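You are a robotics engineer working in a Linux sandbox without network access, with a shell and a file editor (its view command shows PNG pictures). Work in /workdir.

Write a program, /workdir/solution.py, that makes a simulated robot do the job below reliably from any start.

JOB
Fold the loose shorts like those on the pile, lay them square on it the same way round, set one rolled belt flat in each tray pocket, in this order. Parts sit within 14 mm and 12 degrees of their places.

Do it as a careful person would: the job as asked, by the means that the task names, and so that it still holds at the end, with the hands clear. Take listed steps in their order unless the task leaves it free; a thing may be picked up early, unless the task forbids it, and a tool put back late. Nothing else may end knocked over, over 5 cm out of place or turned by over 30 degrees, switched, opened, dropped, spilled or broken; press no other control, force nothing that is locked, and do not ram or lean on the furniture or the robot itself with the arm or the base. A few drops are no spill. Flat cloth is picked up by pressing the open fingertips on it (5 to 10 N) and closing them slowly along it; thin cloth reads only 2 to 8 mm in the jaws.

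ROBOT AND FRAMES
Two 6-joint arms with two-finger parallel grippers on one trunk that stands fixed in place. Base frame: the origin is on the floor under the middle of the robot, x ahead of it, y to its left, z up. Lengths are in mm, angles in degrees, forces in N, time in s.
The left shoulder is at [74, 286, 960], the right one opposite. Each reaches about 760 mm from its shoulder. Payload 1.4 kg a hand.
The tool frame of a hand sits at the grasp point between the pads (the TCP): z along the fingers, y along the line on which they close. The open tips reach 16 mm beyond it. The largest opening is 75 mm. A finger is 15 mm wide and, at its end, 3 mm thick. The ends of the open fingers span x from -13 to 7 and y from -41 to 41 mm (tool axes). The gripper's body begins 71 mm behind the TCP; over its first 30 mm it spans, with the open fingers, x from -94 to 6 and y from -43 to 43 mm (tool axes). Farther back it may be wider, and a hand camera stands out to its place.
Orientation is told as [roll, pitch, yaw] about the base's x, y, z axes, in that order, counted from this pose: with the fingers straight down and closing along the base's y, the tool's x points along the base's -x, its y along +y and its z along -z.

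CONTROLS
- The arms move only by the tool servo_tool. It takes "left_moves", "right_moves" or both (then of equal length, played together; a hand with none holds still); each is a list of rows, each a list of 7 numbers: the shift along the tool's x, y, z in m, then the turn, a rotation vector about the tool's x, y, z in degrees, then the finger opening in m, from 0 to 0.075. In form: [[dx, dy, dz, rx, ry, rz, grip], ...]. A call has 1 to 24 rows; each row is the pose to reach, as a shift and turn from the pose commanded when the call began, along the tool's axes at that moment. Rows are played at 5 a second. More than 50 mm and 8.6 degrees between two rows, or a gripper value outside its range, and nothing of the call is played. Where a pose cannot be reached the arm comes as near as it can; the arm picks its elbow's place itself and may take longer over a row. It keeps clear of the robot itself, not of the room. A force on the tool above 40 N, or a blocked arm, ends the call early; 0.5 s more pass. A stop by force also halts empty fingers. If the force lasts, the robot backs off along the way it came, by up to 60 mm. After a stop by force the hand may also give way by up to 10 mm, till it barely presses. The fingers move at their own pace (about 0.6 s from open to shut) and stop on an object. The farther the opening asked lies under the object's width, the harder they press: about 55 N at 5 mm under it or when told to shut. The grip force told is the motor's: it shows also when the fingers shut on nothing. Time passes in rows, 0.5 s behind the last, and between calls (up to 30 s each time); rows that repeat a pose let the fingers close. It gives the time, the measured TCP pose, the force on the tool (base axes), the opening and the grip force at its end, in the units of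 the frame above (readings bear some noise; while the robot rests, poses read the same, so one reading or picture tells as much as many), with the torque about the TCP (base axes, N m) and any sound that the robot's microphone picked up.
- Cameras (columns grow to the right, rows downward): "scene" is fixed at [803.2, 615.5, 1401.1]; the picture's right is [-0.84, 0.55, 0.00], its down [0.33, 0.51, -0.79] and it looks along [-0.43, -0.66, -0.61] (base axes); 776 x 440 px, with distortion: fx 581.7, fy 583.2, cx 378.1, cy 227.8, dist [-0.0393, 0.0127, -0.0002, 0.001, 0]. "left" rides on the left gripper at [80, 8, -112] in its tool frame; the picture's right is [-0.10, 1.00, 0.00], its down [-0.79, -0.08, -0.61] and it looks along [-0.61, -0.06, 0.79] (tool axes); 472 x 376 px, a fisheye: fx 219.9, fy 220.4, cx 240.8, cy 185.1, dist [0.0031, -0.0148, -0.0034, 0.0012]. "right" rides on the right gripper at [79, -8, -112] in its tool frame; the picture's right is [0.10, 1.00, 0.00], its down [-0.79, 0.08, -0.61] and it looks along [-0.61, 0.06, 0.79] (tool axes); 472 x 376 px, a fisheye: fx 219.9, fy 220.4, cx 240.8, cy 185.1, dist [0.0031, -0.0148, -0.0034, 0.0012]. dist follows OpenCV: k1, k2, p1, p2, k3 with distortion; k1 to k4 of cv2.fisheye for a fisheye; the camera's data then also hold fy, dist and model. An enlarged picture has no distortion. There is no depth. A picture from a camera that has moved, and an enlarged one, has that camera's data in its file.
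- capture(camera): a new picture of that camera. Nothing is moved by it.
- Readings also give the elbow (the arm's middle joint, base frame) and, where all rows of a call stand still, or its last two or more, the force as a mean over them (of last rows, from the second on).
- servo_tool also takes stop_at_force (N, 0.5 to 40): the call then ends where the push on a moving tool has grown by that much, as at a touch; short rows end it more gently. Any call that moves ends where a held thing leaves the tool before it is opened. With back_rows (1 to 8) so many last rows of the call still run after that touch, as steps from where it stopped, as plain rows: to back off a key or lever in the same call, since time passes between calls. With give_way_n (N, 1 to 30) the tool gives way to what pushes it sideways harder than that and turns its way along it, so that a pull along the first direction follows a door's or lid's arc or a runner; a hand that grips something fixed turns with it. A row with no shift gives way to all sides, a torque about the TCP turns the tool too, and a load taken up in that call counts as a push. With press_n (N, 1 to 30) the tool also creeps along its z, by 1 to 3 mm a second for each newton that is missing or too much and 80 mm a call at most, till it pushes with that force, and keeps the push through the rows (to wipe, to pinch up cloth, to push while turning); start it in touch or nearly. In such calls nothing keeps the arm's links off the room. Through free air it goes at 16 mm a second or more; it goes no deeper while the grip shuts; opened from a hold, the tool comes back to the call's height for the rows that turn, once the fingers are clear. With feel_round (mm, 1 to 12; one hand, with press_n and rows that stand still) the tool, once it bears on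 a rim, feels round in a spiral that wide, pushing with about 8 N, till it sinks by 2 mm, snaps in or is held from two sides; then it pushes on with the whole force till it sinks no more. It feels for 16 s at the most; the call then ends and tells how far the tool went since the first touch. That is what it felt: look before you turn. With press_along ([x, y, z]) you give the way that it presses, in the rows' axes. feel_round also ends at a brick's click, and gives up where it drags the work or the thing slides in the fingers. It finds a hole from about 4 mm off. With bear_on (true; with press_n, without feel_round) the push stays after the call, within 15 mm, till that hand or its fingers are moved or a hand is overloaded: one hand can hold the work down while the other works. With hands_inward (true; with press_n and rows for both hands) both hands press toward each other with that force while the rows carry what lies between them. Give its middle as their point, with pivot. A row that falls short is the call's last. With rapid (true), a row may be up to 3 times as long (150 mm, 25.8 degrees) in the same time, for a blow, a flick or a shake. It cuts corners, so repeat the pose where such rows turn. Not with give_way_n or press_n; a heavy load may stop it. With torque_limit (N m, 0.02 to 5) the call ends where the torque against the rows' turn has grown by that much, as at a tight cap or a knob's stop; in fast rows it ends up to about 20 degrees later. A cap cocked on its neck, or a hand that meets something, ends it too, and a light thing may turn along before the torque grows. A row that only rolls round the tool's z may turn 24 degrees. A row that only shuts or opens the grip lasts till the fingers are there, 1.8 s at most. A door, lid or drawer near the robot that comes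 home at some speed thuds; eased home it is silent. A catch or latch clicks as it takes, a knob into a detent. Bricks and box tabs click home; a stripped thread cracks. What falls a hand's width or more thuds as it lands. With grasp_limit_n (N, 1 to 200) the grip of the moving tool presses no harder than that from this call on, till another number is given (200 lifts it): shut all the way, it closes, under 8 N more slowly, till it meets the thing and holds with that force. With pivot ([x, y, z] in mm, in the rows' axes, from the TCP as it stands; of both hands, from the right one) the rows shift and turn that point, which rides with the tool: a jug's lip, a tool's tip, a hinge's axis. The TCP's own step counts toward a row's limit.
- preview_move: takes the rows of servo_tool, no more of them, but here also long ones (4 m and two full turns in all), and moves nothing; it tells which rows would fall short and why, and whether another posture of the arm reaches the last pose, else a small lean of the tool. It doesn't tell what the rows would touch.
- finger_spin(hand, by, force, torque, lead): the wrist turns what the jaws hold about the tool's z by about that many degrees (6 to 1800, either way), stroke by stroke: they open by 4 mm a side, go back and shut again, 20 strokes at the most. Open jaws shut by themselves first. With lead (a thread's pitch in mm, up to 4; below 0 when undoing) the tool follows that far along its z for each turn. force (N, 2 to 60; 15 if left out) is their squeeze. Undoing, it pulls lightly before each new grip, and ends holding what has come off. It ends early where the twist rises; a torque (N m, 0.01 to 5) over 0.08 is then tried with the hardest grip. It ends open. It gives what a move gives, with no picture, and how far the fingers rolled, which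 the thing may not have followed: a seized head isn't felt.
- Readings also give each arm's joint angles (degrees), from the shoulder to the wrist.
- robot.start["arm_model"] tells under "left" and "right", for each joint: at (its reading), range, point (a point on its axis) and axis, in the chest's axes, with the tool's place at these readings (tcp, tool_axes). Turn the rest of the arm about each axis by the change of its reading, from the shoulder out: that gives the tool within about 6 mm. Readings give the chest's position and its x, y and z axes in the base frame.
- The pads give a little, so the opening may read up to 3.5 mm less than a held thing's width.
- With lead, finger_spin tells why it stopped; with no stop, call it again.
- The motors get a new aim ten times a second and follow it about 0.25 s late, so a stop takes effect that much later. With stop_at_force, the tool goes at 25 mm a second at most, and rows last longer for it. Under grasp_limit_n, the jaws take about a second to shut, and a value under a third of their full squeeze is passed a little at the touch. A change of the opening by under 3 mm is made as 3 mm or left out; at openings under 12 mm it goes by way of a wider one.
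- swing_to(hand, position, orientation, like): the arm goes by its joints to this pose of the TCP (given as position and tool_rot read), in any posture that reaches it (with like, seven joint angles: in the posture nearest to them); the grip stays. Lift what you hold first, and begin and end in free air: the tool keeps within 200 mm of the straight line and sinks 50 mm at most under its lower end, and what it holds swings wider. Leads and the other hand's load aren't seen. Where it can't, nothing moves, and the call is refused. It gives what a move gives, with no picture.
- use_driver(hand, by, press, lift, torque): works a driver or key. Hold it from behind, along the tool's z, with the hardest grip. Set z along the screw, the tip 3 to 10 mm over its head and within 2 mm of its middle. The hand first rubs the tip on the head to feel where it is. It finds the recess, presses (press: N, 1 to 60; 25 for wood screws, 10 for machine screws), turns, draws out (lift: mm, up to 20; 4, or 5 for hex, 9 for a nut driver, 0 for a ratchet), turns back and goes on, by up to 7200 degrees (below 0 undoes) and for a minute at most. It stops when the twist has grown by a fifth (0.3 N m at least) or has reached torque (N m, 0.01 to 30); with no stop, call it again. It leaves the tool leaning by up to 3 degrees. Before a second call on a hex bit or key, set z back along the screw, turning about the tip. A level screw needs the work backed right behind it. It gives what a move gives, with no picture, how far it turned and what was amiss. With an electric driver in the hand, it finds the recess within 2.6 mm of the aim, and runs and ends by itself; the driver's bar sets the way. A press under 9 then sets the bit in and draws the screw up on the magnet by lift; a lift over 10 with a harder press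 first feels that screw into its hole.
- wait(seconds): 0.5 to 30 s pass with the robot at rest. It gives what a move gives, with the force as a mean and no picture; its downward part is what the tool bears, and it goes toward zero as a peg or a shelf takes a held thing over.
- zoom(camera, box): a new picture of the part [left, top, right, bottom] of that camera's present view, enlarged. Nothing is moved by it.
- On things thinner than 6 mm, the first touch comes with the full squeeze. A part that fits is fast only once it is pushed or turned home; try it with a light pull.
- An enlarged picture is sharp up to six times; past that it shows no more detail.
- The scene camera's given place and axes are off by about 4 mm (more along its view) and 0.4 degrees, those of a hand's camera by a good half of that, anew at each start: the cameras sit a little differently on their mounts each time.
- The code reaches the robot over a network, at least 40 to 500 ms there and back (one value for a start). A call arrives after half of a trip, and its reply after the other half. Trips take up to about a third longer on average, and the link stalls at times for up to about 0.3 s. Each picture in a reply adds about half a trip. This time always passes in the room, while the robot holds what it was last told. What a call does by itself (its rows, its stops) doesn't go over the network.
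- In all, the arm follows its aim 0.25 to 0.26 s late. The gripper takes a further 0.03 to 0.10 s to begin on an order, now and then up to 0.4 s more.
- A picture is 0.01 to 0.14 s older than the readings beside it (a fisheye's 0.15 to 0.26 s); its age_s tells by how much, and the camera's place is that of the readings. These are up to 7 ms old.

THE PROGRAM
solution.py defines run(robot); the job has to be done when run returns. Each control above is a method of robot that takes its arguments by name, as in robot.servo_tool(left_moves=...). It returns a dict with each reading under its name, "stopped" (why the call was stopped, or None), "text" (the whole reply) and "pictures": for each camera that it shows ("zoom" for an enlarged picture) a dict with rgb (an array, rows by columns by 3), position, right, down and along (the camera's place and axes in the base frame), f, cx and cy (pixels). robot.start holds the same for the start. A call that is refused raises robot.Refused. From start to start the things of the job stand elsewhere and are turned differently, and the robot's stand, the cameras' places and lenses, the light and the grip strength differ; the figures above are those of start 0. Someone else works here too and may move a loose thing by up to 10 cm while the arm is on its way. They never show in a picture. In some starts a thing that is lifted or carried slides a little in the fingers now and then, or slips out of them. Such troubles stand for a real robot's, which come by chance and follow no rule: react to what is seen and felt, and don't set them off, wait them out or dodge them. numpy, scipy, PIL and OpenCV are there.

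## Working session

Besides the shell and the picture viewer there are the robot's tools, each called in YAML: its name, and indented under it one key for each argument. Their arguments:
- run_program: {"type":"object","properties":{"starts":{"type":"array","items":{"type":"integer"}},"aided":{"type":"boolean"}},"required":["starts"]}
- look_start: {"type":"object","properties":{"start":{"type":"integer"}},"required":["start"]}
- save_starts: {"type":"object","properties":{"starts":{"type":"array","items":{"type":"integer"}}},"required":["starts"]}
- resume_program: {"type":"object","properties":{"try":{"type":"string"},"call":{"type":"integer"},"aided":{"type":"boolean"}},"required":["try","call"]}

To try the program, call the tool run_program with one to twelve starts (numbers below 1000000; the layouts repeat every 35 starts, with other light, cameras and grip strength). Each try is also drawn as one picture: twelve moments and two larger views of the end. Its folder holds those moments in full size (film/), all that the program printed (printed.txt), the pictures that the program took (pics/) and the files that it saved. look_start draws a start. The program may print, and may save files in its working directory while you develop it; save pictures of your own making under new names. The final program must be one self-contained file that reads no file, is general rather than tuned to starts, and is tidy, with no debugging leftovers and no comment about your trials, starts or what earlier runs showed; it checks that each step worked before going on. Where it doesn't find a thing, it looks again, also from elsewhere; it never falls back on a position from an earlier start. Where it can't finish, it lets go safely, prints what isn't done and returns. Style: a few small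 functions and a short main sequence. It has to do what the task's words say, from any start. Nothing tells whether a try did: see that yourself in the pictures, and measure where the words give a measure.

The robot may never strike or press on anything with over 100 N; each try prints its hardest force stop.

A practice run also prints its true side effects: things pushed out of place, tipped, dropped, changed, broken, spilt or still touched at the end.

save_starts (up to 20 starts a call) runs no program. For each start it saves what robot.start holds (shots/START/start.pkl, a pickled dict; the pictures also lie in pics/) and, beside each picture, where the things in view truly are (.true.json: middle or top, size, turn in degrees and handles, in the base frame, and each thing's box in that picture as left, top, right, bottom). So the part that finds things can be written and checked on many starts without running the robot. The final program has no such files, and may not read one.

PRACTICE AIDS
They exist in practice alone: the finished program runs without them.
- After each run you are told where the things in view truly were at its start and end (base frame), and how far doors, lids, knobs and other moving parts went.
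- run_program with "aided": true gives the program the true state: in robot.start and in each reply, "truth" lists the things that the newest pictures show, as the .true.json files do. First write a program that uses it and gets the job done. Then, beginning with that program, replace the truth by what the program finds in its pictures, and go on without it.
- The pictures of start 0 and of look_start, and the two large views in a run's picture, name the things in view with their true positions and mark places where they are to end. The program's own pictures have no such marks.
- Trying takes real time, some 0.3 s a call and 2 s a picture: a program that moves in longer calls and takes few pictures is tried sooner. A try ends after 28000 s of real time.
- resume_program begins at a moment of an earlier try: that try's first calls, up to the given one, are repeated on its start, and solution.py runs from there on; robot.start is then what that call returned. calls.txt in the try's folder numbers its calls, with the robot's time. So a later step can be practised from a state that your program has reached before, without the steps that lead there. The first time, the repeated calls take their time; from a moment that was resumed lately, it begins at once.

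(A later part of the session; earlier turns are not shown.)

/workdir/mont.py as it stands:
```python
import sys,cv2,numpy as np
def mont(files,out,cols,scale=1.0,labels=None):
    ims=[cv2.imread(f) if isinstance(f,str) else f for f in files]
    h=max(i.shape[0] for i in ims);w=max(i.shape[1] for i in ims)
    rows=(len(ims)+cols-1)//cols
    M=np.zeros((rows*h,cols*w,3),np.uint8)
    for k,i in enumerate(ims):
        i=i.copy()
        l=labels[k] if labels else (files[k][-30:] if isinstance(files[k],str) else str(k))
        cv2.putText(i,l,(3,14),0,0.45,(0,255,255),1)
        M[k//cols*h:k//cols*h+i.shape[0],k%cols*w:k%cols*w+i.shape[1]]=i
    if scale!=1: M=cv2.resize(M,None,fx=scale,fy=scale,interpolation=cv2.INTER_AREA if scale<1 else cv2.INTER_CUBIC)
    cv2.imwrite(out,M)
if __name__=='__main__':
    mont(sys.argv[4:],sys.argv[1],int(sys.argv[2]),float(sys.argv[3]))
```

run_program:
  starts: [14,30,6,4,27,31,34,18,13,0,2,9]
  aided: true

```text
start 14: the program ran to its end; ended at 6 s after 6 calls; force stops 0; side effects: none; picture: runs/007_start14/film.png
truly, at the start (base frame, mm): blue work shorts middle [492.0, 488.0, 773.0], its own corners (two of the hem, then the upper outer ends) [[444.0, 482.0, 741.0], [493.0, 378.0, 741.0], [598.0, 406.0, 747.0], [576.0, 529.0, 742.0]], the middle of its top edge [544.0, 431.0, 741.0], 18% lying open; orange tray middle [658.0, 125.0, 751.0], turned -70.0 degrees; rolled belt middle [300.0, 254.0, 758.0], turned 9.0 degrees; rolled belt middle [263.0, -30.0, 758.0], turned 149.0 degrees; rolled belt middle [369.0, 88.0, 758.0], turned -110.0 degrees; rolled belt middle [509.0, -71.0, 758.0], turned -16.0 degrees; clip body middle [270.0, -160.0, 759.0], turned -86.0 degrees; clip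 body middle [355.0, -164.0, 759.0], turned -97.0 degrees; clip body middle [440.0, -168.0, 759.0], turned -81.0 degrees; lot tag middle [515.0, -160.0, 759.0], turned -82.0 degrees
truly, at the end (base frame, mm): blue work shorts middle [492.0, 488.0, 773.0], its own corners (two of the hem, then the upper outer ends) [[444.0, 482.0, 741.0], [493.0, 378.0, 741.0], [598.0, 406.0, 747.0], [576.0, 529.0, 742.0]], the middle of its top edge [544.0, 431.0, 741.0], 18% lying open; orange tray middle [658.0, 125.0, 751.0], turned -70.0 degrees; rolled belt middle [300.0, 254.0, 758.0], turned 9.0 degrees; rolled belt middle [263.0, -30.0, 758.0], turned 149.0 degrees; rolled belt middle [369.0, 88.0, 758.0], turned -110.0 degrees; rolled belt middle [509.0, -71.0, 758.0], turned -16.0 degrees; clip body middle [355.0, -164.0, 759.0], turned -97.0 degrees; clip body middle [440.0, -168.0, 759.0], turned -81.0 degrees; clip body middle [270.0, -160.0, 759.0], turned -86.0 degrees; lot tag middle [515.0, -160.0, 759.0], turned -82.0 degrees; looped wire rope middle [280.0, -465.0, 759.0], turned -90.0 degrees; rope rest middle [280.0, -450.0, 747.0], turned -90.0 degrees; folded work shorts middle [414.0, 927.0, 764.0], turned -82.0 degrees; folded work shorts middle [409.0, 918.0, 748.0], turned -85.0 degrees
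 t=1.9 real=1 left p=[ 385.2  298.7 1031.2] err=[-4.8 -1.3  1.2] rerr=[0.1 0.7 0.3] F=[-2.1, -0.5, -1.1] w=0.0 gf=41.4 q=[0.3, 8.3, 0.0, 83.3, 73.1, 90.3, 0.6]
 t=1.9 real=1 right p=[ 361.7 -161.5 1028.9] err=[ 2.6 -1.  -1.1] rerr=[-0.3 -0.  -0.1] F=[0.6, 1.1, 0.2] w=0.0 gf=37.7 q=[24.8, 9.0, 0.0, 83.0, 72.1, 90.3, -0.2]
 t=5.2 real=4 left p=[ 321.   637.9 1040.2] err=[-3.7 -0.9  0.2] rerr=[ 0.1  0.3 -0.3] F=[-1.8, -2.7, -1.6] w=0.0 gf=41.6 q=[-52.3, 17.6, 0.0, 72.6, 59.9, 89.9, -0.6]

start 30: the program ran to its end; ended at 6 s after 6 calls; force stops 0; side effects: none; picture: runs/007_start30/film.png
truly, at the start (base frame, mm): blue work shorts middle [477.0, 528.0, 773.0], its own corners (two of the hem, then the upper outer ends) [[429.0, 537.0, 741.0], [444.0, 423.0, 741.0], [552.0, 416.0, 747.0], [570.0, 541.0, 742.0]], the middle of its top edge [509.0, 457.0, 741.0], 18% lying open; orange tray middle [703.0, 32.0, 751.0], turned -54.0 degrees; rolled belt middle [357.0, -5.0, 758.0], turned 134.0 degrees; rolled belt middle [500.0, -77.0, 758.0], turned 36.0 degrees; rolled belt middle [539.0, 293.0, 758.0], turned -92.0 degrees; rolled belt middle [503.0, 212.0, 758.0], turned 11.0 degrees; looped wire rope middle [380.0, -465.0, 759.0], turned -90.0 degrees; rope rest middle [380.0, -450.0, 747.0], turned -90.0 degrees; clip body middle [370.0, -160.0, 759.0], turned -86.0 degrees; clip body middle [455.0, -164.0, 759.0], turned -97.0 degrees; clip body middle [540.0, -168.0, 759.0], turned -81.0 degrees; clip saddle middle [375.0, -730.0, 744.0], turned -96.0 degrees; clip saddle middle [460.0, -730.0, 744.0], turned -85.0 degrees; lot tag middle [615.0, -160.0, 759.0], turned -82.0 degrees
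truly, at the end (base frame, mm): blue work shorts middle [477.0, 528.0, 773.0], its own corners (two of the hem, then the upper outer ends) [[429.0, 537.0, 741.0], [444.0, 423.0, 741.0], [552.0, 416.0, 747.0], [570.0, 541.0, 742.0]], the middle of its top edge [509.0, 457.0, 741.0], 18% lying open; orange tray middle [703.0, 32.0, 751.0], turned -54.0 degrees; rolled belt middle [357.0, -5.0, 758.0], turned 134.0 degrees; rolled belt middle [500.0, -77.0, 758.0], turned 36.0 degrees; rolled belt middle [539.0, 293.0, 758.0], turned -92.0 degrees; rolled belt middle [503.0, 212.0, 758.0], turned 11.0 degrees; clip body middle [370.0, -160.0, 759.0], turned -86.0 degrees; clip body middle [455.0, -164.0, 759.0], turned -97.0 degrees; clip body middle [540.0, -168.0, 759.0], turned -81.0 degrees; lot tag middle [615.0, -160.0, 759.0], turned -82.0 degrees; looped wire rope middle [380.0, -465.0, 759.0], turned -90.0 degrees; rope rest middle [380.0, -450.0, 747.0], turned -90.0 degrees; folded work shorts middle [507.0, 856.0, 764.0], turned -92.0 degrees; folded work shorts middle [498.0, 846.0, 748.0], turned -95.0 degrees
 t=2.2 real=1 left p=[ 387.2  299.7 1029.3] err=[-2.8 -0.3 -0.7] rerr=[-0.   0.4  0.3] F=[-1.6, -0.3, -0.9] w=0.0 gf=41.7 q=[0.0, 8.3, 0.0, 83.7, 72.5, 90.0, 0.3]
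 t=2.2 real=1 right p=[ 358.3 -161.5 1030. ] err=[-0.8 -1.   0. ] rerr=[0.  0.2 0.1] F=[-1.2, -1.3, -1.8] w=0.0 gf=38.2 q=[24.8, 8.5, 0.0, 83.3, 72.3, 89.8, -0.3]
 t=5.2 real=4 left p=[ 322.7  638.3 1040. ] err=[-2.  -0.5  0. ] rerr=[-0.1  0.4 -0.2] F=[-1.1, -2.0, -1.8] w=0.0 gf=41.8 q=[-52.1, 18.2, 0.0, 71.9, 60.2, 90.1, -0.3]

start 6: the program ran to its end; ended at 6 s after 6 calls; force stops 0; side effects: none; picture: runs/007_start6/film.png
truly, at the start (base frame, mm): blue work shorts middle [404.0, 463.0, 773.0], its own corners (two of the hem, then the upper outer ends) [[358.0, 479.0, 741.0], [358.0, 364.0, 741.0], [465.0, 344.0, 747.0], [498.0, 465.0, 742.0]], the middle of its top edge [427.0, 389.0, 741.0], 18% lying open; orange tray middle [599.0, 197.0, 751.0], turned -8.0 degrees; rolled belt middle [391.0, 131.0, 758.0], turned 175.0 degrees; rolled belt middle [455.0, -28.0, 758.0], turned 33.0 degrees; rolled belt middle [309.0, -52.0, 758.0], turned 38.0 degrees; rolled belt middle [603.0, 49.0, 758.0], turned -49.0 degrees; looped wire rope middle [330.0, -515.0, 759.0], turned -90.0 degrees; rope rest middle [330.0, -500.0, 747.0], turned -90.0 degrees; clip body middle [320.0, -210.0, 759.0], turned -86.0 degrees; clip body middle [405.0, -214.0, 759.0], turned -97.0 degrees; clip body middle [490.0, -218.0, 759.0], turned -81.0 degrees; lot tag middle [565.0, -210.0, 759.0], turned -82.0 degrees
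truly, at the end (base frame, mm): blue work shorts middle [404.0, 463.0, 773.0], its own corners (two of the hem, then the upper outer ends) [[358.0, 479.0, 741.0], [358.0, 364.0, 741.0], [465.0, 344.0, 747.0], [498.0, 465.0, 742.0]], the middle of its top edge [427.0, 389.0, 741.0], 18% lying open; orange tray middle [599.0, 197.0, 751.0], turned -8.0 degrees; rolled belt middle [391.0, 131.0, 758.0], turned 175.0 degrees; rolled belt middle [455.0, -28.0, 758.0], turned 33.0 degrees; rolled belt middle [309.0, -52.0, 758.0], turned 38.0 degrees; rolled belt middle [603.0, 49.0, 758.0], turned -49.0 degrees; clip body middle [320.0, -210.0, 759.0], turned -86.0 degrees; clip body middle [405.0, -214.0, 759.0], turned -97.0 degrees; clip body middle [490.0, -218.0, 759.0], turned -81.0 degrees; lot tag middle [565.0, -210.0, 759.0], turned -82.0 degrees; folded work shorts middle [487.0, 877.0, 764.0], turned -89.0 degrees; folded work shorts middle [480.0, 863.0, 748.0], turned -92.0 degrees; looped wire rope middle [330.0, -515.0, 759.0], turned -90.0 degrees; rope rest middle [330.0, -500.0, 747.0], turned -90.0 degrees
 t=2.3 real=1 left p=[ 388.1  299.3 1029.6] err=[-1.9 -0.7 -0.4] rerr=[-0.   0.2  0.3] F=[-0.3, -0.9, 0.6] w=0.0 gf=42.8 q=[0.1, 8.3, 0.0, 83.6, 72.3, 90.1, 0.4]
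 t=2.3 real=1 right p=[ 358.2 -160.2 1029.5] err=[-0.9  0.3 -0.5] rerr=[0.4 0.4 0. ] F=[-0.7, -1.0, -1.1] w=0.0 gf=43.4 q=[24.9, 8.6, 0.0, 83.3, 72.3, 89.5, 0.0]
 t=5.6 real=6 left p=[ 323.9  638.4 1040.2] err=[-0.8 -0.4  0.2] rerr=[ 0.1  0.3 -0.2] F=[1.6, 2.7, 2.2] w=0.0 gf=42.8 q=[-51.9, 18.1, 0.0, 72.0, 60.0, 90.2, -0.3]

start 4: the program ran to its end; ended at 5 s after 6 calls; force stops 0; side effects: none; picture: runs/007_start4/film.png
truly, at the start (base frame, mm): blue work shorts middle [482.0, 461.0, 773.0], its own corners (two of the hem, then the upper outer ends) [[434.0, 459.0, 741.0], [472.0, 351.0, 741.0], [580.0, 368.0, 747.0], [570.0, 494.0, 742.0]], the middle of its top edge [529.0, 399.0, 741.0], 18% lying open; orange tray middle [530.0, 102.0, 751.0], turned -158.0 degrees; rolled belt middle [285.0, 20.0, 758.0], turned -75.0 degrees; rolled belt middle [454.0, -127.0, 758.0], turned 79.0 degrees; rolled belt middle [346.0, 235.0, 758.0], turned 89.0 degrees; rolled belt middle [377.0, 70.0, 758.0], turned 173.0 degrees; clip body middle [270.0, -210.0, 759.0], turned -86.0 degrees; clip body middle [355.0, -214.0, 759.0], turned -97.0 degrees; clip body middle [440.0, -218.0, 759.0], turned -81.0 degrees; lot tag middle [515.0, -210.0, 759.0], turned -82.0 degrees
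truly, at the end (base frame, mm): blue work shorts middle [482.0, 461.0, 773.0], its own corners (two of the hem, then the upper outer ends) [[434.0, 459.0, 741.0], [472.0, 351.0, 741.0], [580.0, 368.0, 747.0], [570.0, 494.0, 742.0]], the middle of its top edge [529.0, 399.0, 741.0], 18% lying open; orange tray middle [530.0, 102.0, 751.0], turned -158.0 degrees; rolled belt middle [285.0, 20.0, 758.0], turned -75.0 degrees; rolled belt middle [454.0, -127.0, 758.0], turned 79.0 degrees; rolled belt middle [346.0, 235.0, 758.0], turned 89.0 degrees; rolled belt middle [377.0, 70.0, 758.0], turned 173.0 degrees; clip body middle [355.0, -214.0, 759.0], turned -97.0 degrees; clip body middle [270.0, -210.0, 759.0], turned -86.0 degrees; clip body middle [440.0, -218.0, 759.0], turned -81.0 degrees; lot tag middle [515.0, -210.0, 759.0], turned -82.0 degrees; folded work shorts middle [494.0, 837.0, 764.0], turned -84.0 degrees; folded work shorts middle [489.0, 827.0, 748.0], turned -87.0 degrees; looped wire rope middle [280.0, -515.0, 759.0], turned -90.0 degrees; rope rest middle [280.0, -500.0, 747.0], turned -90.0 degrees
 t=2.0 real=1 left p=[ 388.5  299.4 1029. ] err=[-1.5 -0.6 -1. ] rerr=[0.2 0.3 0.2] F=[-1.3, -0.9, 0.6] w=0.0 gf=39.1 q=[0.2, 8.5, 0.0, 83.6, 72.2, 90.3, 0.3]
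 t=2.0 real=1 right p=[ 355.6 -158.6 1029. ] err=[-3.5  1.9 -1. ] rerr=[-0.3  0.4 -0. ] F=[1.7, 1.2, 1.9] w=0.0 gf=37.6 q=[25.6, 8.4, 0.0, 83.5, 72.5, 90.3, 0.6]
 t=5.0 real=4 left p=[ 326.1  633.2 1040.5] err=[ 1.4 -5.6  0.5] rerr=[ 0.1  0.3 -0.3] F=[-1.1, -2.7, -1.7] w=0.0 gf=39.7 q=[-51.3, 17.6, 0.0, 72.7, 59.9, 90.4, 0.3]

start 27: the program ran to its end; ended at 6 s after 6 calls; force stops 0; side effects: none; picture: runs/007_start27/film.png
truly, at the start (base frame, mm): blue work shorts middle [439.0, 445.0, 773.0], its own corners (two of the hem, then the upper outer ends) [[391.0, 454.0, 741.0], [406.0, 340.0, 741.0], [515.0, 334.0, 747.0], [532.0, 458.0, 742.0]], the middle of its top edge [471.0, 374.0, 741.0], 18% lying open; orange tray middle [638.0, -7.0, 751.0], turned -34.0 degrees; rolled belt middle [449.0, 199.0, 758.0], turned -86.0 degrees; rolled belt middle [281.0, -120.0, 758.0], turned 133.0 degrees; rolled belt middle [395.0, 19.0, 758.0], turned -23.0 degrees; rolled belt middle [283.0, -32.0, 758.0], turned -89.0 degrees; looped wire rope middle [280.0, -515.0, 759.0], turned -90.0 degrees; rope rest middle [280.0, -500.0, 747.0], turned -90.0 degrees; clip body middle [270.0, -210.0, 759.0], turned -86.0 degrees; clip body middle [355.0, -214.0, 759.0], turned -97.0 degrees; clip body middle [440.0, -218.0, 759.0], turned -81.0 degrees; lot tag middle [515.0, -210.0, 759.0], turned -82.0 degrees; leaflet middle [689.0, -500.0, 873.0], turned -90.0 degrees; clip saddle middle [275.0, -780.0, 744.0], turned -96.0 degrees; clip saddle middle [360.0, -780.0, 744.0], turned -85.0 degrees
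truly, at the end (base frame, mm): blue work shorts middle [439.0, 445.0, 773.0], its own corners (two of the hem, then the upper outer ends) [[391.0, 454.0, 741.0], [406.0, 340.0, 741.0], [515.0, 334.0, 747.0], [532.0, 458.0, 742.0]], the middle of its top edge [471.0, 374.0, 741.0], 18% lying open; orange tray middle [638.0, -7.0, 751.0], turned -34.0 degrees; rolled belt middle [449.0, 199.0, 758.0], turned -86.0 degrees; rolled belt middle [281.0, -120.0, 758.0], turned 133.0 degrees; rolled belt middle [395.0, 19.0, 758.0], turned -23.0 degrees; rolled belt middle [283.0, -32.0, 758.0], turned -89.0 degrees; clip body middle [355.0, -214.0, 759.0], turned -97.0 degrees; clip body middle [440.0, -218.0, 759.0], turned -81.0 degrees; clip body middle [270.0, -210.0, 759.0], turned -86.0 degrees; lot tag middle [515.0, -210.0, 759.0], turned -82.0 degrees; folded work shorts middle [488.0, 839.0, 764.0], turned -92.0 degrees; folded work shorts middle [480.0, 829.0, 748.0], turned -95.0 degrees; looped wire rope middle [280.0, -515.0, 759.0], turned -90.0 degrees; rope rest middle [280.0, -500.0, 747.0], turned -90.0 degrees
 t=2.2 real=1 left p=[ 387.   299.  1030.2] err=[-3.  -1.   0.2] rerr=[0.1 0.5 0.3] F=[-1.9, -0.6, -2.0] w=0.0 gf=43.9 q=[0.3, 8.4, 0.0, 83.4, 72.7, 90.3, 0.5]
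 t=2.2 real=1 right p=[ 360.3 -162.2 1028.7] err=[ 1.2 -1.7 -1.3] rerr=[0.2 0.1 0.3] F=[-0.5, -0.4, -1.2] w=0.0 gf=39.6 q=[24.5, 8.6, 0.0, 83.6, 71.8, 89.7, -0.6]
 t=5.1 real=4 left p=[ 324.4  640.2 1038.4] err=[-0.3  1.4 -1.6] rerr=[ 0.1  0.4 -0.2] F=[-4.1, -7.1, -4.3] w=0.0 gf=44.6 q=[-52.0, 18.6, 0.0, 71.7, 59.9, 90.2, -0.4]

start 31: the program ran to its end; ended at 6 s after 6 calls; force stops 0; side effects: none; picture: runs/007_start31/film.png
truly, at the start (base frame, mm): blue work shorts middle [517.0, 449.0, 773.0], its own corners (two of the hem, then the upper outer ends) [[476.0, 476.0, 741.0], [446.0, 365.0, 741.0], [545.0, 318.0, 747.0], [608.0, 427.0, 742.0]], the middle of its top edge [520.0, 372.0, 741.0], 18% lying open; orange tray middle [565.0, 185.0, 751.0], turned -83.0 degrees; rolled belt middle [392.0, 267.0, 758.0], turned -95.0 degrees; rolled belt middle [324.0, -1.0, 758.0], turned 100.0 degrees; rolled belt middle [356.0, 89.0, 758.0], turned -64.0 degrees; rolled belt middle [379.0, -128.0, 758.0], turned 81.0 degrees; clip body middle [320.0, -210.0, 759.0], turned -86.0 degrees; clip body middle [405.0, -214.0, 759.0], turned -97.0 degrees; clip body middle [490.0, -218.0, 759.0], turned -81.0 degrees; lot tag middle [565.0, -210.0, 759.0], turned -82.0 degrees
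truly, at the end (base frame, mm): blue work shorts middle [517.0, 449.0, 773.0], its own corners (two of the hem, then the upper outer ends) [[476.0, 476.0, 741.0], [446.0, 365.0, 741.0], [545.0, 318.0, 747.0], [608.0, 427.0, 742.0]], the middle of its top edge [520.0, 372.0, 741.0], 18% lying open; orange tray middle [565.0, 185.0, 751.0], turned -83.0 degrees; rolled belt middle [392.0, 267.0, 758.0], turned -95.0 degrees; rolled belt middle [324.0, -1.0, 758.0], turned 100.0 degrees; rolled belt middle [356.0, 89.0, 758.0], turned -64.0 degrees; rolled belt middle [379.0, -128.0, 758.0], turned 81.0 degrees; clip body middle [320.0, -210.0, 759.0], turned -86.0 degrees; clip body middle [405.0, -214.0, 759.0], turned -97.0 degrees; clip body middle [490.0, -218.0, 759.0], turned -81.0 degrees; lot tag middle [565.0, -210.0, 759.0], turned -82.0 degrees; folded work shorts middle [490.0, 774.0, 764.0], turned -100.0 degrees; folded work shorts middle [484.0, 771.0, 748.0], turned -103.0 degrees; looped wire rope middle [330.0, -515.0, 759.0], turned -90.0 degrees; rope rest middle [330.0, -500.0, 747.0], turned -90.0 degrees
 t=2.0 real=1 left p=[ 387.9  299.6 1029.5] err=[-2.1 -0.4 -0.5] rerr=[-0.1  0.5  0.1] F=[-0.8, -0.6, -0.6] w=0.0 gf=33.5 q=[0.0, 8.5, 0.0, 83.5, 72.5, 89.9, 0.1]
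 t=2.0 real=1 right p=[ 359.8 -160.6 1031.4] err=[ 0.7 -0.1  1.4] rerr=[-0.3  0.1 -0.3] F=[2.9, 1.6, 1.6] w=0.0 gf=38.4 q=[25.0, 8.9, 0.0, 82.5, 72.7, 90.3, 0.2]
 t=5.4 real=5 left p=[ 326.4  636.1 1042.3] err=[ 1.7 -2.7  2.3] rerr=[ 0.1  0.3 -0.3] F=[1.6, 1.0, 0.8] w=0.0 gf=33.8 q=[-51.5, 18.2, 0.0, 71.3, 60.5, 90.4, 0.1]

start 34: the program ran to its end; ended at 6 s after 6 calls; force stops 0; side effects: none; picture: runs/007_start34/film.png
truly, at the start (base frame, mm): blue work shorts middle [348.0, 417.0, 773.0], its own corners (two of the hem, then the upper outer ends) [[300.0, 415.0, 741.0], [342.0, 308.0, 741.0], [449.0, 329.0, 747.0], [435.0, 453.0, 742.0]], the middle of its top edge [397.0, 357.0, 741.0], 18% lying open; orange tray middle [597.0, -38.0, 751.0], turned 92.0 degrees; rolled belt middle [507.0, 123.0, 758.0], turned -3.0 degrees; rolled belt middle [272.0, -118.0, 758.0], turned -91.0 degrees; rolled belt middle [387.0, -27.0, 758.0], turned -105.0 degrees; rolled belt middle [356.0, 198.0, 758.0], turned 155.0 degrees; clip body middle [270.0, -210.0, 759.0], turned -86.0 degrees; clip body middle [355.0, -214.0, 759.0], turned -97.0 degrees; clip body middle [440.0, -218.0, 759.0], turned -81.0 degrees; lot tag middle [515.0, -210.0, 759.0], turned -82.0 degrees
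truly, at the end (base frame, mm): blue work shorts middle [348.0, 417.0, 773.0], its own corners (two of the hem, then the upper outer ends) [[300.0, 415.0, 741.0], [342.0, 308.0, 741.0], [449.0, 329.0, 747.0], [435.0, 453.0, 742.0]], the middle of its top edge [397.0, 357.0, 741.0], 18% lying open; orange tray middle [597.0, -38.0, 751.0], turned 92.0 degrees; rolled belt middle [507.0, 123.0, 758.0], turned -3.0 degrees; rolled belt middle [272.0, -118.0, 758.0], turned -91.0 degrees; rolled belt middle [387.0, -27.0, 758.0], turned -105.0 degrees; rolled belt middle [356.0, 198.0, 758.0], turned 155.0 degrees; clip body middle [355.0, -214.0, 759.0], turned -97.0 degrees; clip body middle [440.0, -218.0, 759.0], turned -81.0 degrees; clip body middle [270.0, -210.0, 759.0], turned -86.0 degrees; lot tag middle [515.0, -210.0, 759.0], turned -82.0 degrees; folded work shorts middle [449.0, 880.0, 764.0], turned -89.0 degrees; folded work shorts middle [442.0, 866.0, 748.0], turned -91.0 degrees; looped wire rope middle [280.0, -515.0, 759.0], turned -90.0 degrees; rope rest middle [280.0, -500.0, 747.0], turned -90.0 degrees
 t=1.9 real=1 left p=[ 386.7  299.5 1029.2] err=[-3.3 -0.5 -0.8] rerr=[0.1 0.6 0.2] F=[-1.6, 0.3, -0.5] w=0.0 gf=37.2 q=[0.1, 8.3, 0.0, 83.6, 72.6, 90.2, 0.3]
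 t=1.9 real=1 right p=[ 360.2 -160.3 1027.8] err=[ 1.1  0.2 -2.2] rerr=[-0.4  0.7 -0.3] F=[0.6, 1.1, -0.2] w=0.0 gf=39.0 q=[25.0, 9.5, 0.0, 82.6, 72.7, 90.2, 0.3]
 t=5.3 real=4 left p=[ 323.4  636.  1041. ] err=[-1.3 -2.8  1. ] rerr=[-0.2  0.4 -0.4] F=[-1.2, -2.7, -1.9] w=0.0 gf=37.2 q=[-51.9, 18.0, 0.0, 71.9, 60.5, 90.0, -0.3]

start 18: the program ran to its end; ended at 6 s after 6 calls; force stops 0; side effects: none; picture: runs/007_start18/film.png
truly, at the start (base frame, mm): blue work shorts middle [365.0, 428.0, 773.0], its own corners (two of the hem, then the upper outer ends) [[317.0, 436.0, 741.0], [335.0, 323.0, 741.0], [444.0, 320.0, 747.0], [458.0, 445.0, 742.0]], the middle of its top edge [399.0, 359.0, 741.0], 18% lying open; orange tray middle [554.0, -72.0, 751.0], turned 17.0 degrees; rolled belt middle [393.0, -68.0, 758.0], turned -9.0 degrees; rolled belt middle [310.0, -4.0, 758.0], turned 97.0 degrees; rolled belt middle [228.0, -153.0, 758.0], turned 10.0 degrees; rolled belt middle [465.0, 175.0, 758.0], turned -117.0 degrees; looped wire rope middle [230.0, -565.0, 759.0], turned -90.0 degrees; rope rest middle [230.0, -550.0, 747.0], turned -90.0 degrees; clip body middle [305.0, -264.0, 759.0], turned -97.0 degrees; clip body middle [220.0, -260.0, 759.0], turned -86.0 degrees; clip body middle [390.0, -268.0, 759.0], turned -81.0 degrees; lot tag middle [465.0, -260.0, 759.0], turned -82.0 degrees; leaflet middle [639.0, -550.0, 873.0], turned -90.0 degrees
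truly, at the end (base frame, mm): blue work shorts middle [365.0, 428.0, 773.0], its own corners (two of the hem, then the upper outer ends) [[317.0, 436.0, 741.0], [335.0, 323.0, 741.0], [444.0, 320.0, 747.0], [458.0, 445.0, 742.0]], the middle of its top edge [399.0, 359.0, 741.0], 18% lying open; orange tray middle [554.0, -72.0, 751.0], turned 17.0 degrees; rolled belt middle [393.0, -68.0, 758.0], turned -9.0 degrees; rolled belt middle [310.0, -4.0, 758.0], turned 97.0 degrees; rolled belt middle [228.0, -153.0, 758.0], turned 10.0 degrees; rolled belt middle [465.0, 175.0, 758.0], turned -117.0 degrees; clip body middle [390.0, -268.0, 759.0], turned -81.0 degrees; clip body middle [305.0, -264.0, 759.0], turned -97.0 degrees; lot tag middle [465.0, -260.0, 759.0], turned -82.0 degrees; clip body middle [220.0, -260.0, 759.0], turned -86.0 degrees; folded work shorts middle [412.0, 791.0, 764.0], turned -67.0 degrees; folded work shorts middle [402.0, 792.0, 748.0], turned -70.0 degrees
 t=2.5 real=1 left p=[ 386.6  300.5 1030.9] err=[-3.4  0.5  0.9] rerr=[0.4 0.5 0.3] F=[-2.1, -0.4, -1.5] w=0.0 gf=39.0 q=[0.1, 8.4, 0.0, 83.2, 72.9, 90.5, 0.4]
 t=2.5 real=1 right p=[ 356.  -161.2 1029. ] err=[-3.1 -0.7 -1. ] rerr=[ 0.   0.4 -0. ] F=[0.5, 0.2, 0.0] w=0.0 gf=39.5 q=[25.0, 8.1, 0.0, 84.0, 72.2, 89.8, 0.2]
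 t=5.7 real=4 left p=[ 325.4  636.8 1040.1] err=[ 0.7 -2.   0.1] rerr=[ 0.1  0.3 -0.2] F=[-1.3, -1.8, -1.4] w=0.0 gf=38.9 q=[-51.7, 18.1, 0.0, 72.0, 60.0, 90.3, 0.0]

start 13: the program ran to its end; ended at 7 s after 6 calls; force stops 0; side effects: none; picture: runs/007_start13/film.png
truly, at the start (base frame, mm): blue work shorts middle [450.0, 246.0, 773.0], its own corners (two of the hem, then the upper outer ends) [[408.0, 271.0, 741.0], [383.0, 159.0, 741.0], [483.0, 116.0, 747.0], [542.0, 228.0, 742.0]], the middle of its top edge [456.0, 169.0, 741.0], 18% lying open; orange tray middle [579.0, -93.0, 751.0], turned 10.0 degrees; rolled belt middle [419.0, -195.0, 758.0], turned -61.0 degrees; rolled belt middle [395.0, -308.0, 758.0], turned -45.0 degrees; rolled belt middle [378.0, 27.0, 758.0], turned 177.0 degrees; rolled belt middle [521.0, -307.0, 758.0], turned -119.0 degrees; clip body middle [370.0, -410.0, 759.0], turned -86.0 degrees; clip body middle [455.0, -414.0, 759.0], turned -97.0 degrees; looped wire rope middle [380.0, -715.0, 759.0], turned -90.0 degrees; rope rest middle [380.0, -700.0, 747.0], turned -90.0 degrees; clip body middle [540.0, -418.0, 759.0], turned -81.0 degrees; lot tag middle [615.0, -410.0, 759.0], turned -82.0 degrees
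truly, at the end (base frame, mm): blue work shorts middle [450.0, 246.0, 773.0], its own corners (two of the hem, then the upper outer ends) [[408.0, 271.0, 741.0], [383.0, 159.0, 741.0], [483.0, 116.0, 747.0], [542.0, 228.0, 742.0]], the middle of its top edge [456.0, 169.0, 741.0], 18% lying open; orange tray middle [579.0, -93.0, 751.0], turned 10.0 degrees; rolled belt middle [419.0, -195.0, 758.0], turned -61.0 degrees; rolled belt middle [395.0, -308.0, 758.0], turned -45.0 degrees; rolled belt middle [378.0, 27.0, 758.0], turned 177.0 degrees; rolled belt middle [521.0, -307.0, 758.0], turned -119.0 degrees; clip body middle [370.0, -410.0, 759.0], turned -86.0 degrees; clip body middle [455.0, -414.0, 759.0], turned -97.0 degrees; folded work shorts middle [626.0, 642.0, 764.0], turned -91.0 degrees; clip body middle [540.0, -418.0, 759.0], turned -81.0 degrees; folded work shorts middle [618.0, 630.0, 748.0], turned -93.0 degrees
 t=2.6 real=1 left p=[ 389.7  299.6 1029.4] err=[-0.3 -0.4 -0.6] rerr=[-0.   0.4  0.2] F=[-2.5, -1.3, -1.8] w=0.0 gf=40.6 q=[0.1, 8.8, 0.0, 83.1, 72.5, 90.1, 0.2]
 t=2.6 real=1 right p=[ 358.5 -162.2 1031.3] err=[-0.6 -1.7  1.3] rerr=[0.3 0.1 0.2] F=[-2.0, 0.0, -1.7] w=0.0 gf=40.3 q=[24.6, 8.3, 0.0, 83.2, 72.4, 89.5, -0.5]
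 t=5.9 real=5 left p=[ 324.2  636.3 1040.5] err=[-0.5 -2.5  0.5] rerr=[-0.2  0.1 -0.1] F=[-1.6, -2.4, -1.6] w=0.0 gf=40.5 q=[-51.8, 18.0, 0.0, 72.1, 60.2, 90.0, 0.0]

start 0: the program ran to its end; ended at 7 s after 6 calls; force stops 0; side effects: none; picture: runs/007_start0/film.png
truly, at the start (base frame, mm): blue work shorts middle [502.0, 260.0, 773.0], its own corners (two of the hem, then the upper outer ends) [[454.0, 252.0, 741.0], [507.0, 150.0, 741.0], [611.0, 182.0, 747.0], [585.0, 304.0, 742.0]], the middle of its top edge [557.0, 205.0, 741.0], 18% lying open; orange tray middle [664.0, -195.0, 751.0], turned 157.0 degrees; rolled belt middle [431.0, -27.0, 758.0], turned 160.0 degrees; rolled belt middle [360.0, -319.0, 758.0], turned 90.0 degrees; rolled belt middle [483.0, -180.0, 758.0], turned -83.0 degrees; rolled belt middle [498.0, -279.0, 758.0], turned -80.0 degrees; clip body middle [370.0, -410.0, 759.0], turned -86.0 degrees; looped wire rope middle [380.0, -715.0, 759.0], turned -90.0 degrees; clip body middle [455.0, -414.0, 759.0], turned -97.0 degrees; rope rest middle [380.0, -700.0, 747.0], turned -90.0 degrees; clip body middle [540.0, -418.0, 759.0], turned -81.0 degrees
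truly, at the end (base frame, mm): blue work shorts middle [502.0, 260.0, 773.0], its own corners (two of the hem, then the upper outer ends) [[454.0, 252.0, 741.0], [507.0, 150.0, 741.0], [611.0, 182.0, 747.0], [585.0, 304.0, 742.0]], the middle of its top edge [557.0, 205.0, 741.0], 18% lying open; orange tray middle [664.0, -195.0, 751.0], turned 157.0 degrees; rolled belt middle [431.0, -27.0, 758.0], turned 160.0 degrees; rolled belt middle [360.0, -319.0, 758.0], turned 90.0 degrees; rolled belt middle [483.0, -180.0, 758.0], turned -83.0 degrees; rolled belt middle [498.0, -279.0, 758.0], turned -80.0 degrees; folded work shorts middle [502.0, 572.0, 764.0], turned -95.0 degrees; folded work shorts middle [493.0, 566.0, 748.0], turned -97.0 degrees; clip body middle [370.0, -410.0, 759.0], turned -86.0 degrees; clip body middle [455.0, -414.0, 759.0], turned -97.0 degrees; clip body middle [540.0, -418.0, 759.0], turned -81.0 degrees; lot tag middle [615.0, -410.0, 759.0], turned -82.0 degrees
 t=2.7 real=1 left p=[ 388.7  297.7 1030.7] err=[-1.3 -2.3  0.7] rerr=[ 0.1 -0.1 -0.1] F=[-1.3, -1.3, -0.2] w=0.0 gf=41.9 q=[0.5, 8.2, 0.0, 83.5, 72.2, 90.2, 0.4]
 t=2.7 real=1 right p=[ 359.3 -160.7 1030. ] err=[ 0.2 -0.2  0. ] rerr=[ 0.1  0.3 -0. ] F=[-6.0, -2.3, -4.6] w=0.0 gf=42.2 q=[24.9, 8.8, 0.0, 83.0, 72.4, 89.8, 0.0]
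 t=6.2 real=6 left p=[ 324.5  637.8 1038.9] err=[-0.2 -1.  -1.1] rerr=[ 0.1 -0.1 -0.3] F=[-2.1, -1.9, -1.5] w=0.0 gf=42.1 q=[-52.0, 17.8, 0.0, 72.7, 59.3, 89.9, -0.2]

start 2: the program ran to its end; ended at 7 s after 6 calls; force stops 0; side effects: none; picture: runs/007_start2/film.png
truly, at the start (base frame, mm): blue work shorts middle [331.0, 276.0, 773.0], its own corners (two of the hem, then the upper outer ends) [[285.0, 292.0, 741.0], [285.0, 177.0, 741.0], [392.0, 156.0, 747.0], [425.0, 278.0, 742.0]], the middle of its top edge [354.0, 202.0, 741.0], 18% lying open; orange tray middle [600.0, 76.0, 751.0], turned -22.0 degrees; rolled belt middle [284.0, -268.0, 758.0], turned -61.0 degrees; rolled belt middle [427.0, -108.0, 758.0], turned -57.0 degrees; rolled belt middle [430.0, 30.0, 758.0], turned 175.0 degrees; rolled belt middle [310.0, 85.0, 758.0], turned 119.0 degrees; clip body middle [220.0, -360.0, 759.0], turned -86.0 degrees; clip body middle [305.0, -364.0, 759.0], turned -97.0 degrees; clip body middle [390.0, -368.0, 759.0], turned -81.0 degrees; lot tag middle [465.0, -360.0, 759.0], turned -82.0 degrees
truly, at the end (base frame, mm): blue work shorts middle [331.0, 276.0, 773.0], its own corners (two of the hem, then the upper outer ends) [[285.0, 292.0, 741.0], [285.0, 177.0, 741.0], [392.0, 156.0, 747.0], [425.0, 278.0, 742.0]], the middle of its top edge [354.0, 202.0, 741.0], 18% lying open; orange tray middle [600.0, 76.0, 751.0], turned -22.0 degrees; rolled belt middle [284.0, -268.0, 758.0], turned -61.0 degrees; rolled belt middle [427.0, -108.0, 758.0], turned -57.0 degrees; rolled belt middle [430.0, 30.0, 758.0], turned 175.0 degrees; rolled belt middle [310.0, 85.0, 758.0], turned 119.0 degrees; folded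 work shorts middle [391.0, 665.0, 764.0], turned -85.0 degrees; folded work shorts middle [385.0, 655.0, 748.0], turned -87.0 degrees; clip body middle [305.0, -364.0, 759.0], turned -97.0 degrees; clip body middle [390.0, -368.0, 759.0], turned -81.0 degrees; lot tag middle [465.0, -360.0, 759.0], turned -82.0 degrees; clip body middle [220.0, -360.0, 759.0], turned -86.0 degrees
 t=1.9 real=1 left p=[ 389.1  300.3 1028.4] err=[-0.9  0.3 -1.6] rerr=[0.1 0.5 0. ] F=[0.4, -0.2, 0.1] w=0.0 gf=40.4 q=[0.0, 8.7, 0.0, 83.4, 72.3, 90.1, 0.0]
 t=1.9 real=1 right p=[ 357.6 -160.4 1026.9] err=[-1.5  0.1 -3.1] rerr=[-0.5  0.6  0.1] F=[-0.2, 0.0, -0.9] w=0.0 gf=40.2 q=[25.3, 8.8, 0.0, 83.6, 72.3, 90.3, 0.0]
 t=5.7 real=5 left p=[ 323.4  634.7 1040.7] err=[-1.3 -4.1  0.7] rerr=[-0.1  0.2 -0.3] F=[-1.5, -2.7, -1.2] w=0.0 gf=40.6 q=[-51.8, 17.5, 0.0, 72.6, 60.0, 90.0, -0.1]

start 9: the program ran to its end; ended at 5 s after 6 calls; force stops 0; side effects: none; picture: runs/007_start9/film.png
truly, at the start (base frame, mm): blue work shorts middle [383.0, 352.0, 773.0], its own corners (two of the hem, then the upper outer ends) [[336.0, 364.0, 741.0], [344.0, 249.0, 741.0], [452.0, 237.0, 747.0], [477.0, 360.0, 742.0]], the middle of its top edge [411.0, 280.0, 741.0], 18% lying open; orange tray middle [534.0, -118.0, 751.0], turned -9.0 degrees; rolled belt middle [322.0, 100.0, 758.0], turned -37.0 degrees; rolled belt middle [395.0, -97.0, 758.0], turned 51.0 degrees; rolled belt middle [319.0, -8.0, 758.0], turned -161.0 degrees; rolled belt middle [334.0, -220.0, 758.0], turned -100.0 degrees; looped wire rope middle [280.0, -615.0, 759.0], turned -90.0 degrees; clip body middle [270.0, -310.0, 759.0], turned -86.0 degrees; clip body middle [355.0, -314.0,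 759.0], turned -97.0 degrees; rope rest middle [280.0, -600.0, 747.0], turned -90.0 degrees; clip body middle [440.0, -318.0, 759.0], turned -81.0 degrees; lot tag middle [515.0, -310.0, 759.0], turned -82.0 degrees
truly, at the end (base frame, mm): blue work shorts middle [383.0, 352.0, 773.0], its own corners (two of the hem, then the upper outer ends) [[336.0, 364.0, 741.0], [344.0, 249.0, 741.0], [452.0, 237.0, 747.0], [477.0, 360.0, 742.0]], the middle of its top edge [411.0, 280.0, 741.0], 18% lying open; orange tray middle [534.0, -118.0, 751.0], turned -9.0 degrees; rolled belt middle [322.0, 100.0, 758.0], turned -37.0 degrees; rolled belt middle [395.0, -97.0, 758.0], turned 51.0 degrees; rolled belt middle [319.0, -8.0, 758.0], turned -161.0 degrees; rolled belt middle [334.0, -220.0, 758.0], turned -100.0 degrees; folded work shorts middle [446.0, 727.0, 764.0], turned -113.0 degrees; clip body middle [355.0, -314.0, 759.0], turned -97.0 degrees; folded work shorts middle [449.0, 731.0, 748.0], turned -116.0 degrees; clip body middle [270.0, -310.0, 759.0], turned -86.0 degrees; clip body middle [440.0, -318.0, 759.0], turned -81.0 degrees; lot tag middle [515.0, -310.0, 759.0], turned -82.0 degrees
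 t=2.4 real=1 left p=[ 386.3  299.1 1030.2] err=[-3.7 -0.9  0.2] rerr=[0.4 0.4 0.3] F=[-1.0, -0.5, -1.7] w=0.0 gf=42.9 q=[0.3, 8.1, 0.0, 83.8, 72.6, 90.5, 0.5]
 t=2.4 real=1 right p=[ 358.3 -160.4 1029.7] err=[-0.8  0.1 -0.3] rerr=[0.  0.1 0.2] F=[-2.4, -0.6, -2.3] w=0.0 gf=42.9 q=[25.0, 8.5, 0.0, 83.5, 72.1, 89.8, -0.1]
 t=5.1 real=6 left p=[ 326.   639.6 1041.1] err=[1.3 0.8 1.1] rerr=[ 0.2 -0.1 -0.3] F=[-2.2, -2.0, -1.5] w=0.0 gf=42.7 q=[-52.0, 18.4, 0.0, 71.5, 59.9, 89.9, -0.2]
```

```bash
cd /workdir; ls -la --time-style=full-iso runs/*/printed.txt | tail -13; ls runs/$(ls runs | tail -1) runs/$(ls runs | tail -1)/pics
```

```text
-rw-r--r-- 1 agent agent 2808 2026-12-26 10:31:20.514134157 +0000 runs/006_start5/printed.txt
-rw-r--r-- 1 agent agent  495 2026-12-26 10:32:52.466581939 +0000 runs/007_start0/printed.txt
-rw-r--r-- 1 agent agent  491 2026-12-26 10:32:50.006443315 +0000 runs/007_start13/printed.txt
-rw-r--r-- 1 agent agent  490 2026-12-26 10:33:17.611120190 +0000 runs/007_start14/printed.txt
-rw-r--r-- 1 agent agent  488 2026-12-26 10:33:17.730138441 +0000 runs/007_start18/printed.txt
-rw-r--r-- 1 agent agent  489 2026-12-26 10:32:48.962137390 +0000 runs/007_start2/printed.txt
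-rw-r--r-- 1 agent agent  490 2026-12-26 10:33:19.778369341 +0000 runs/007_start27/printed.txt
-rw-r--r-- 1 agent agent  493 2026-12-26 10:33:14.902138338 +0000 runs/007_start30/printed.txt
-rw-r--r-- 1 agent agent  488 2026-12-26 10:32:51.810137494 +0000 runs/007_start31/printed.txt
-rw-r--r-- 1 agent agent  489 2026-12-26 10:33:16.615046469 +0000 runs/007_start34/printed.txt
-rw-r--r-- 1 agent agent  487 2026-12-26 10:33:16.199910704 +0000 runs/007_start4/printed.txt
-rw-r--r-- 1 agent agent  488 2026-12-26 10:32:53.094137541 +0000 runs/007_start6/printed.txt
-rw-r--r-- 1 agent agent  487 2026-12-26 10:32:54.430137590 +0000 runs/007_start9/printed.txt
runs/007_start9:
calls.txt
film
film.png
pics
printed.txt
solution.py
survey.json

runs/007_start9/pics:
000_left.json
000_left.png
000_right.json
000_right.png
000_scene.json
000_scene.png
002_left.json
002_left.png
003_right.json
003_right.png
006_left.json
006_left.png
007_zoom.json
007_zoom.png
```

```bash
cd /workdir; python3 mont.py v/a.png 4 1 $(for s in 14 30 13 9; do echo runs/007_start$s/pics/{002_left,003_right,006_left,007_zoom}.png; done)
```

```text
(no output)
```

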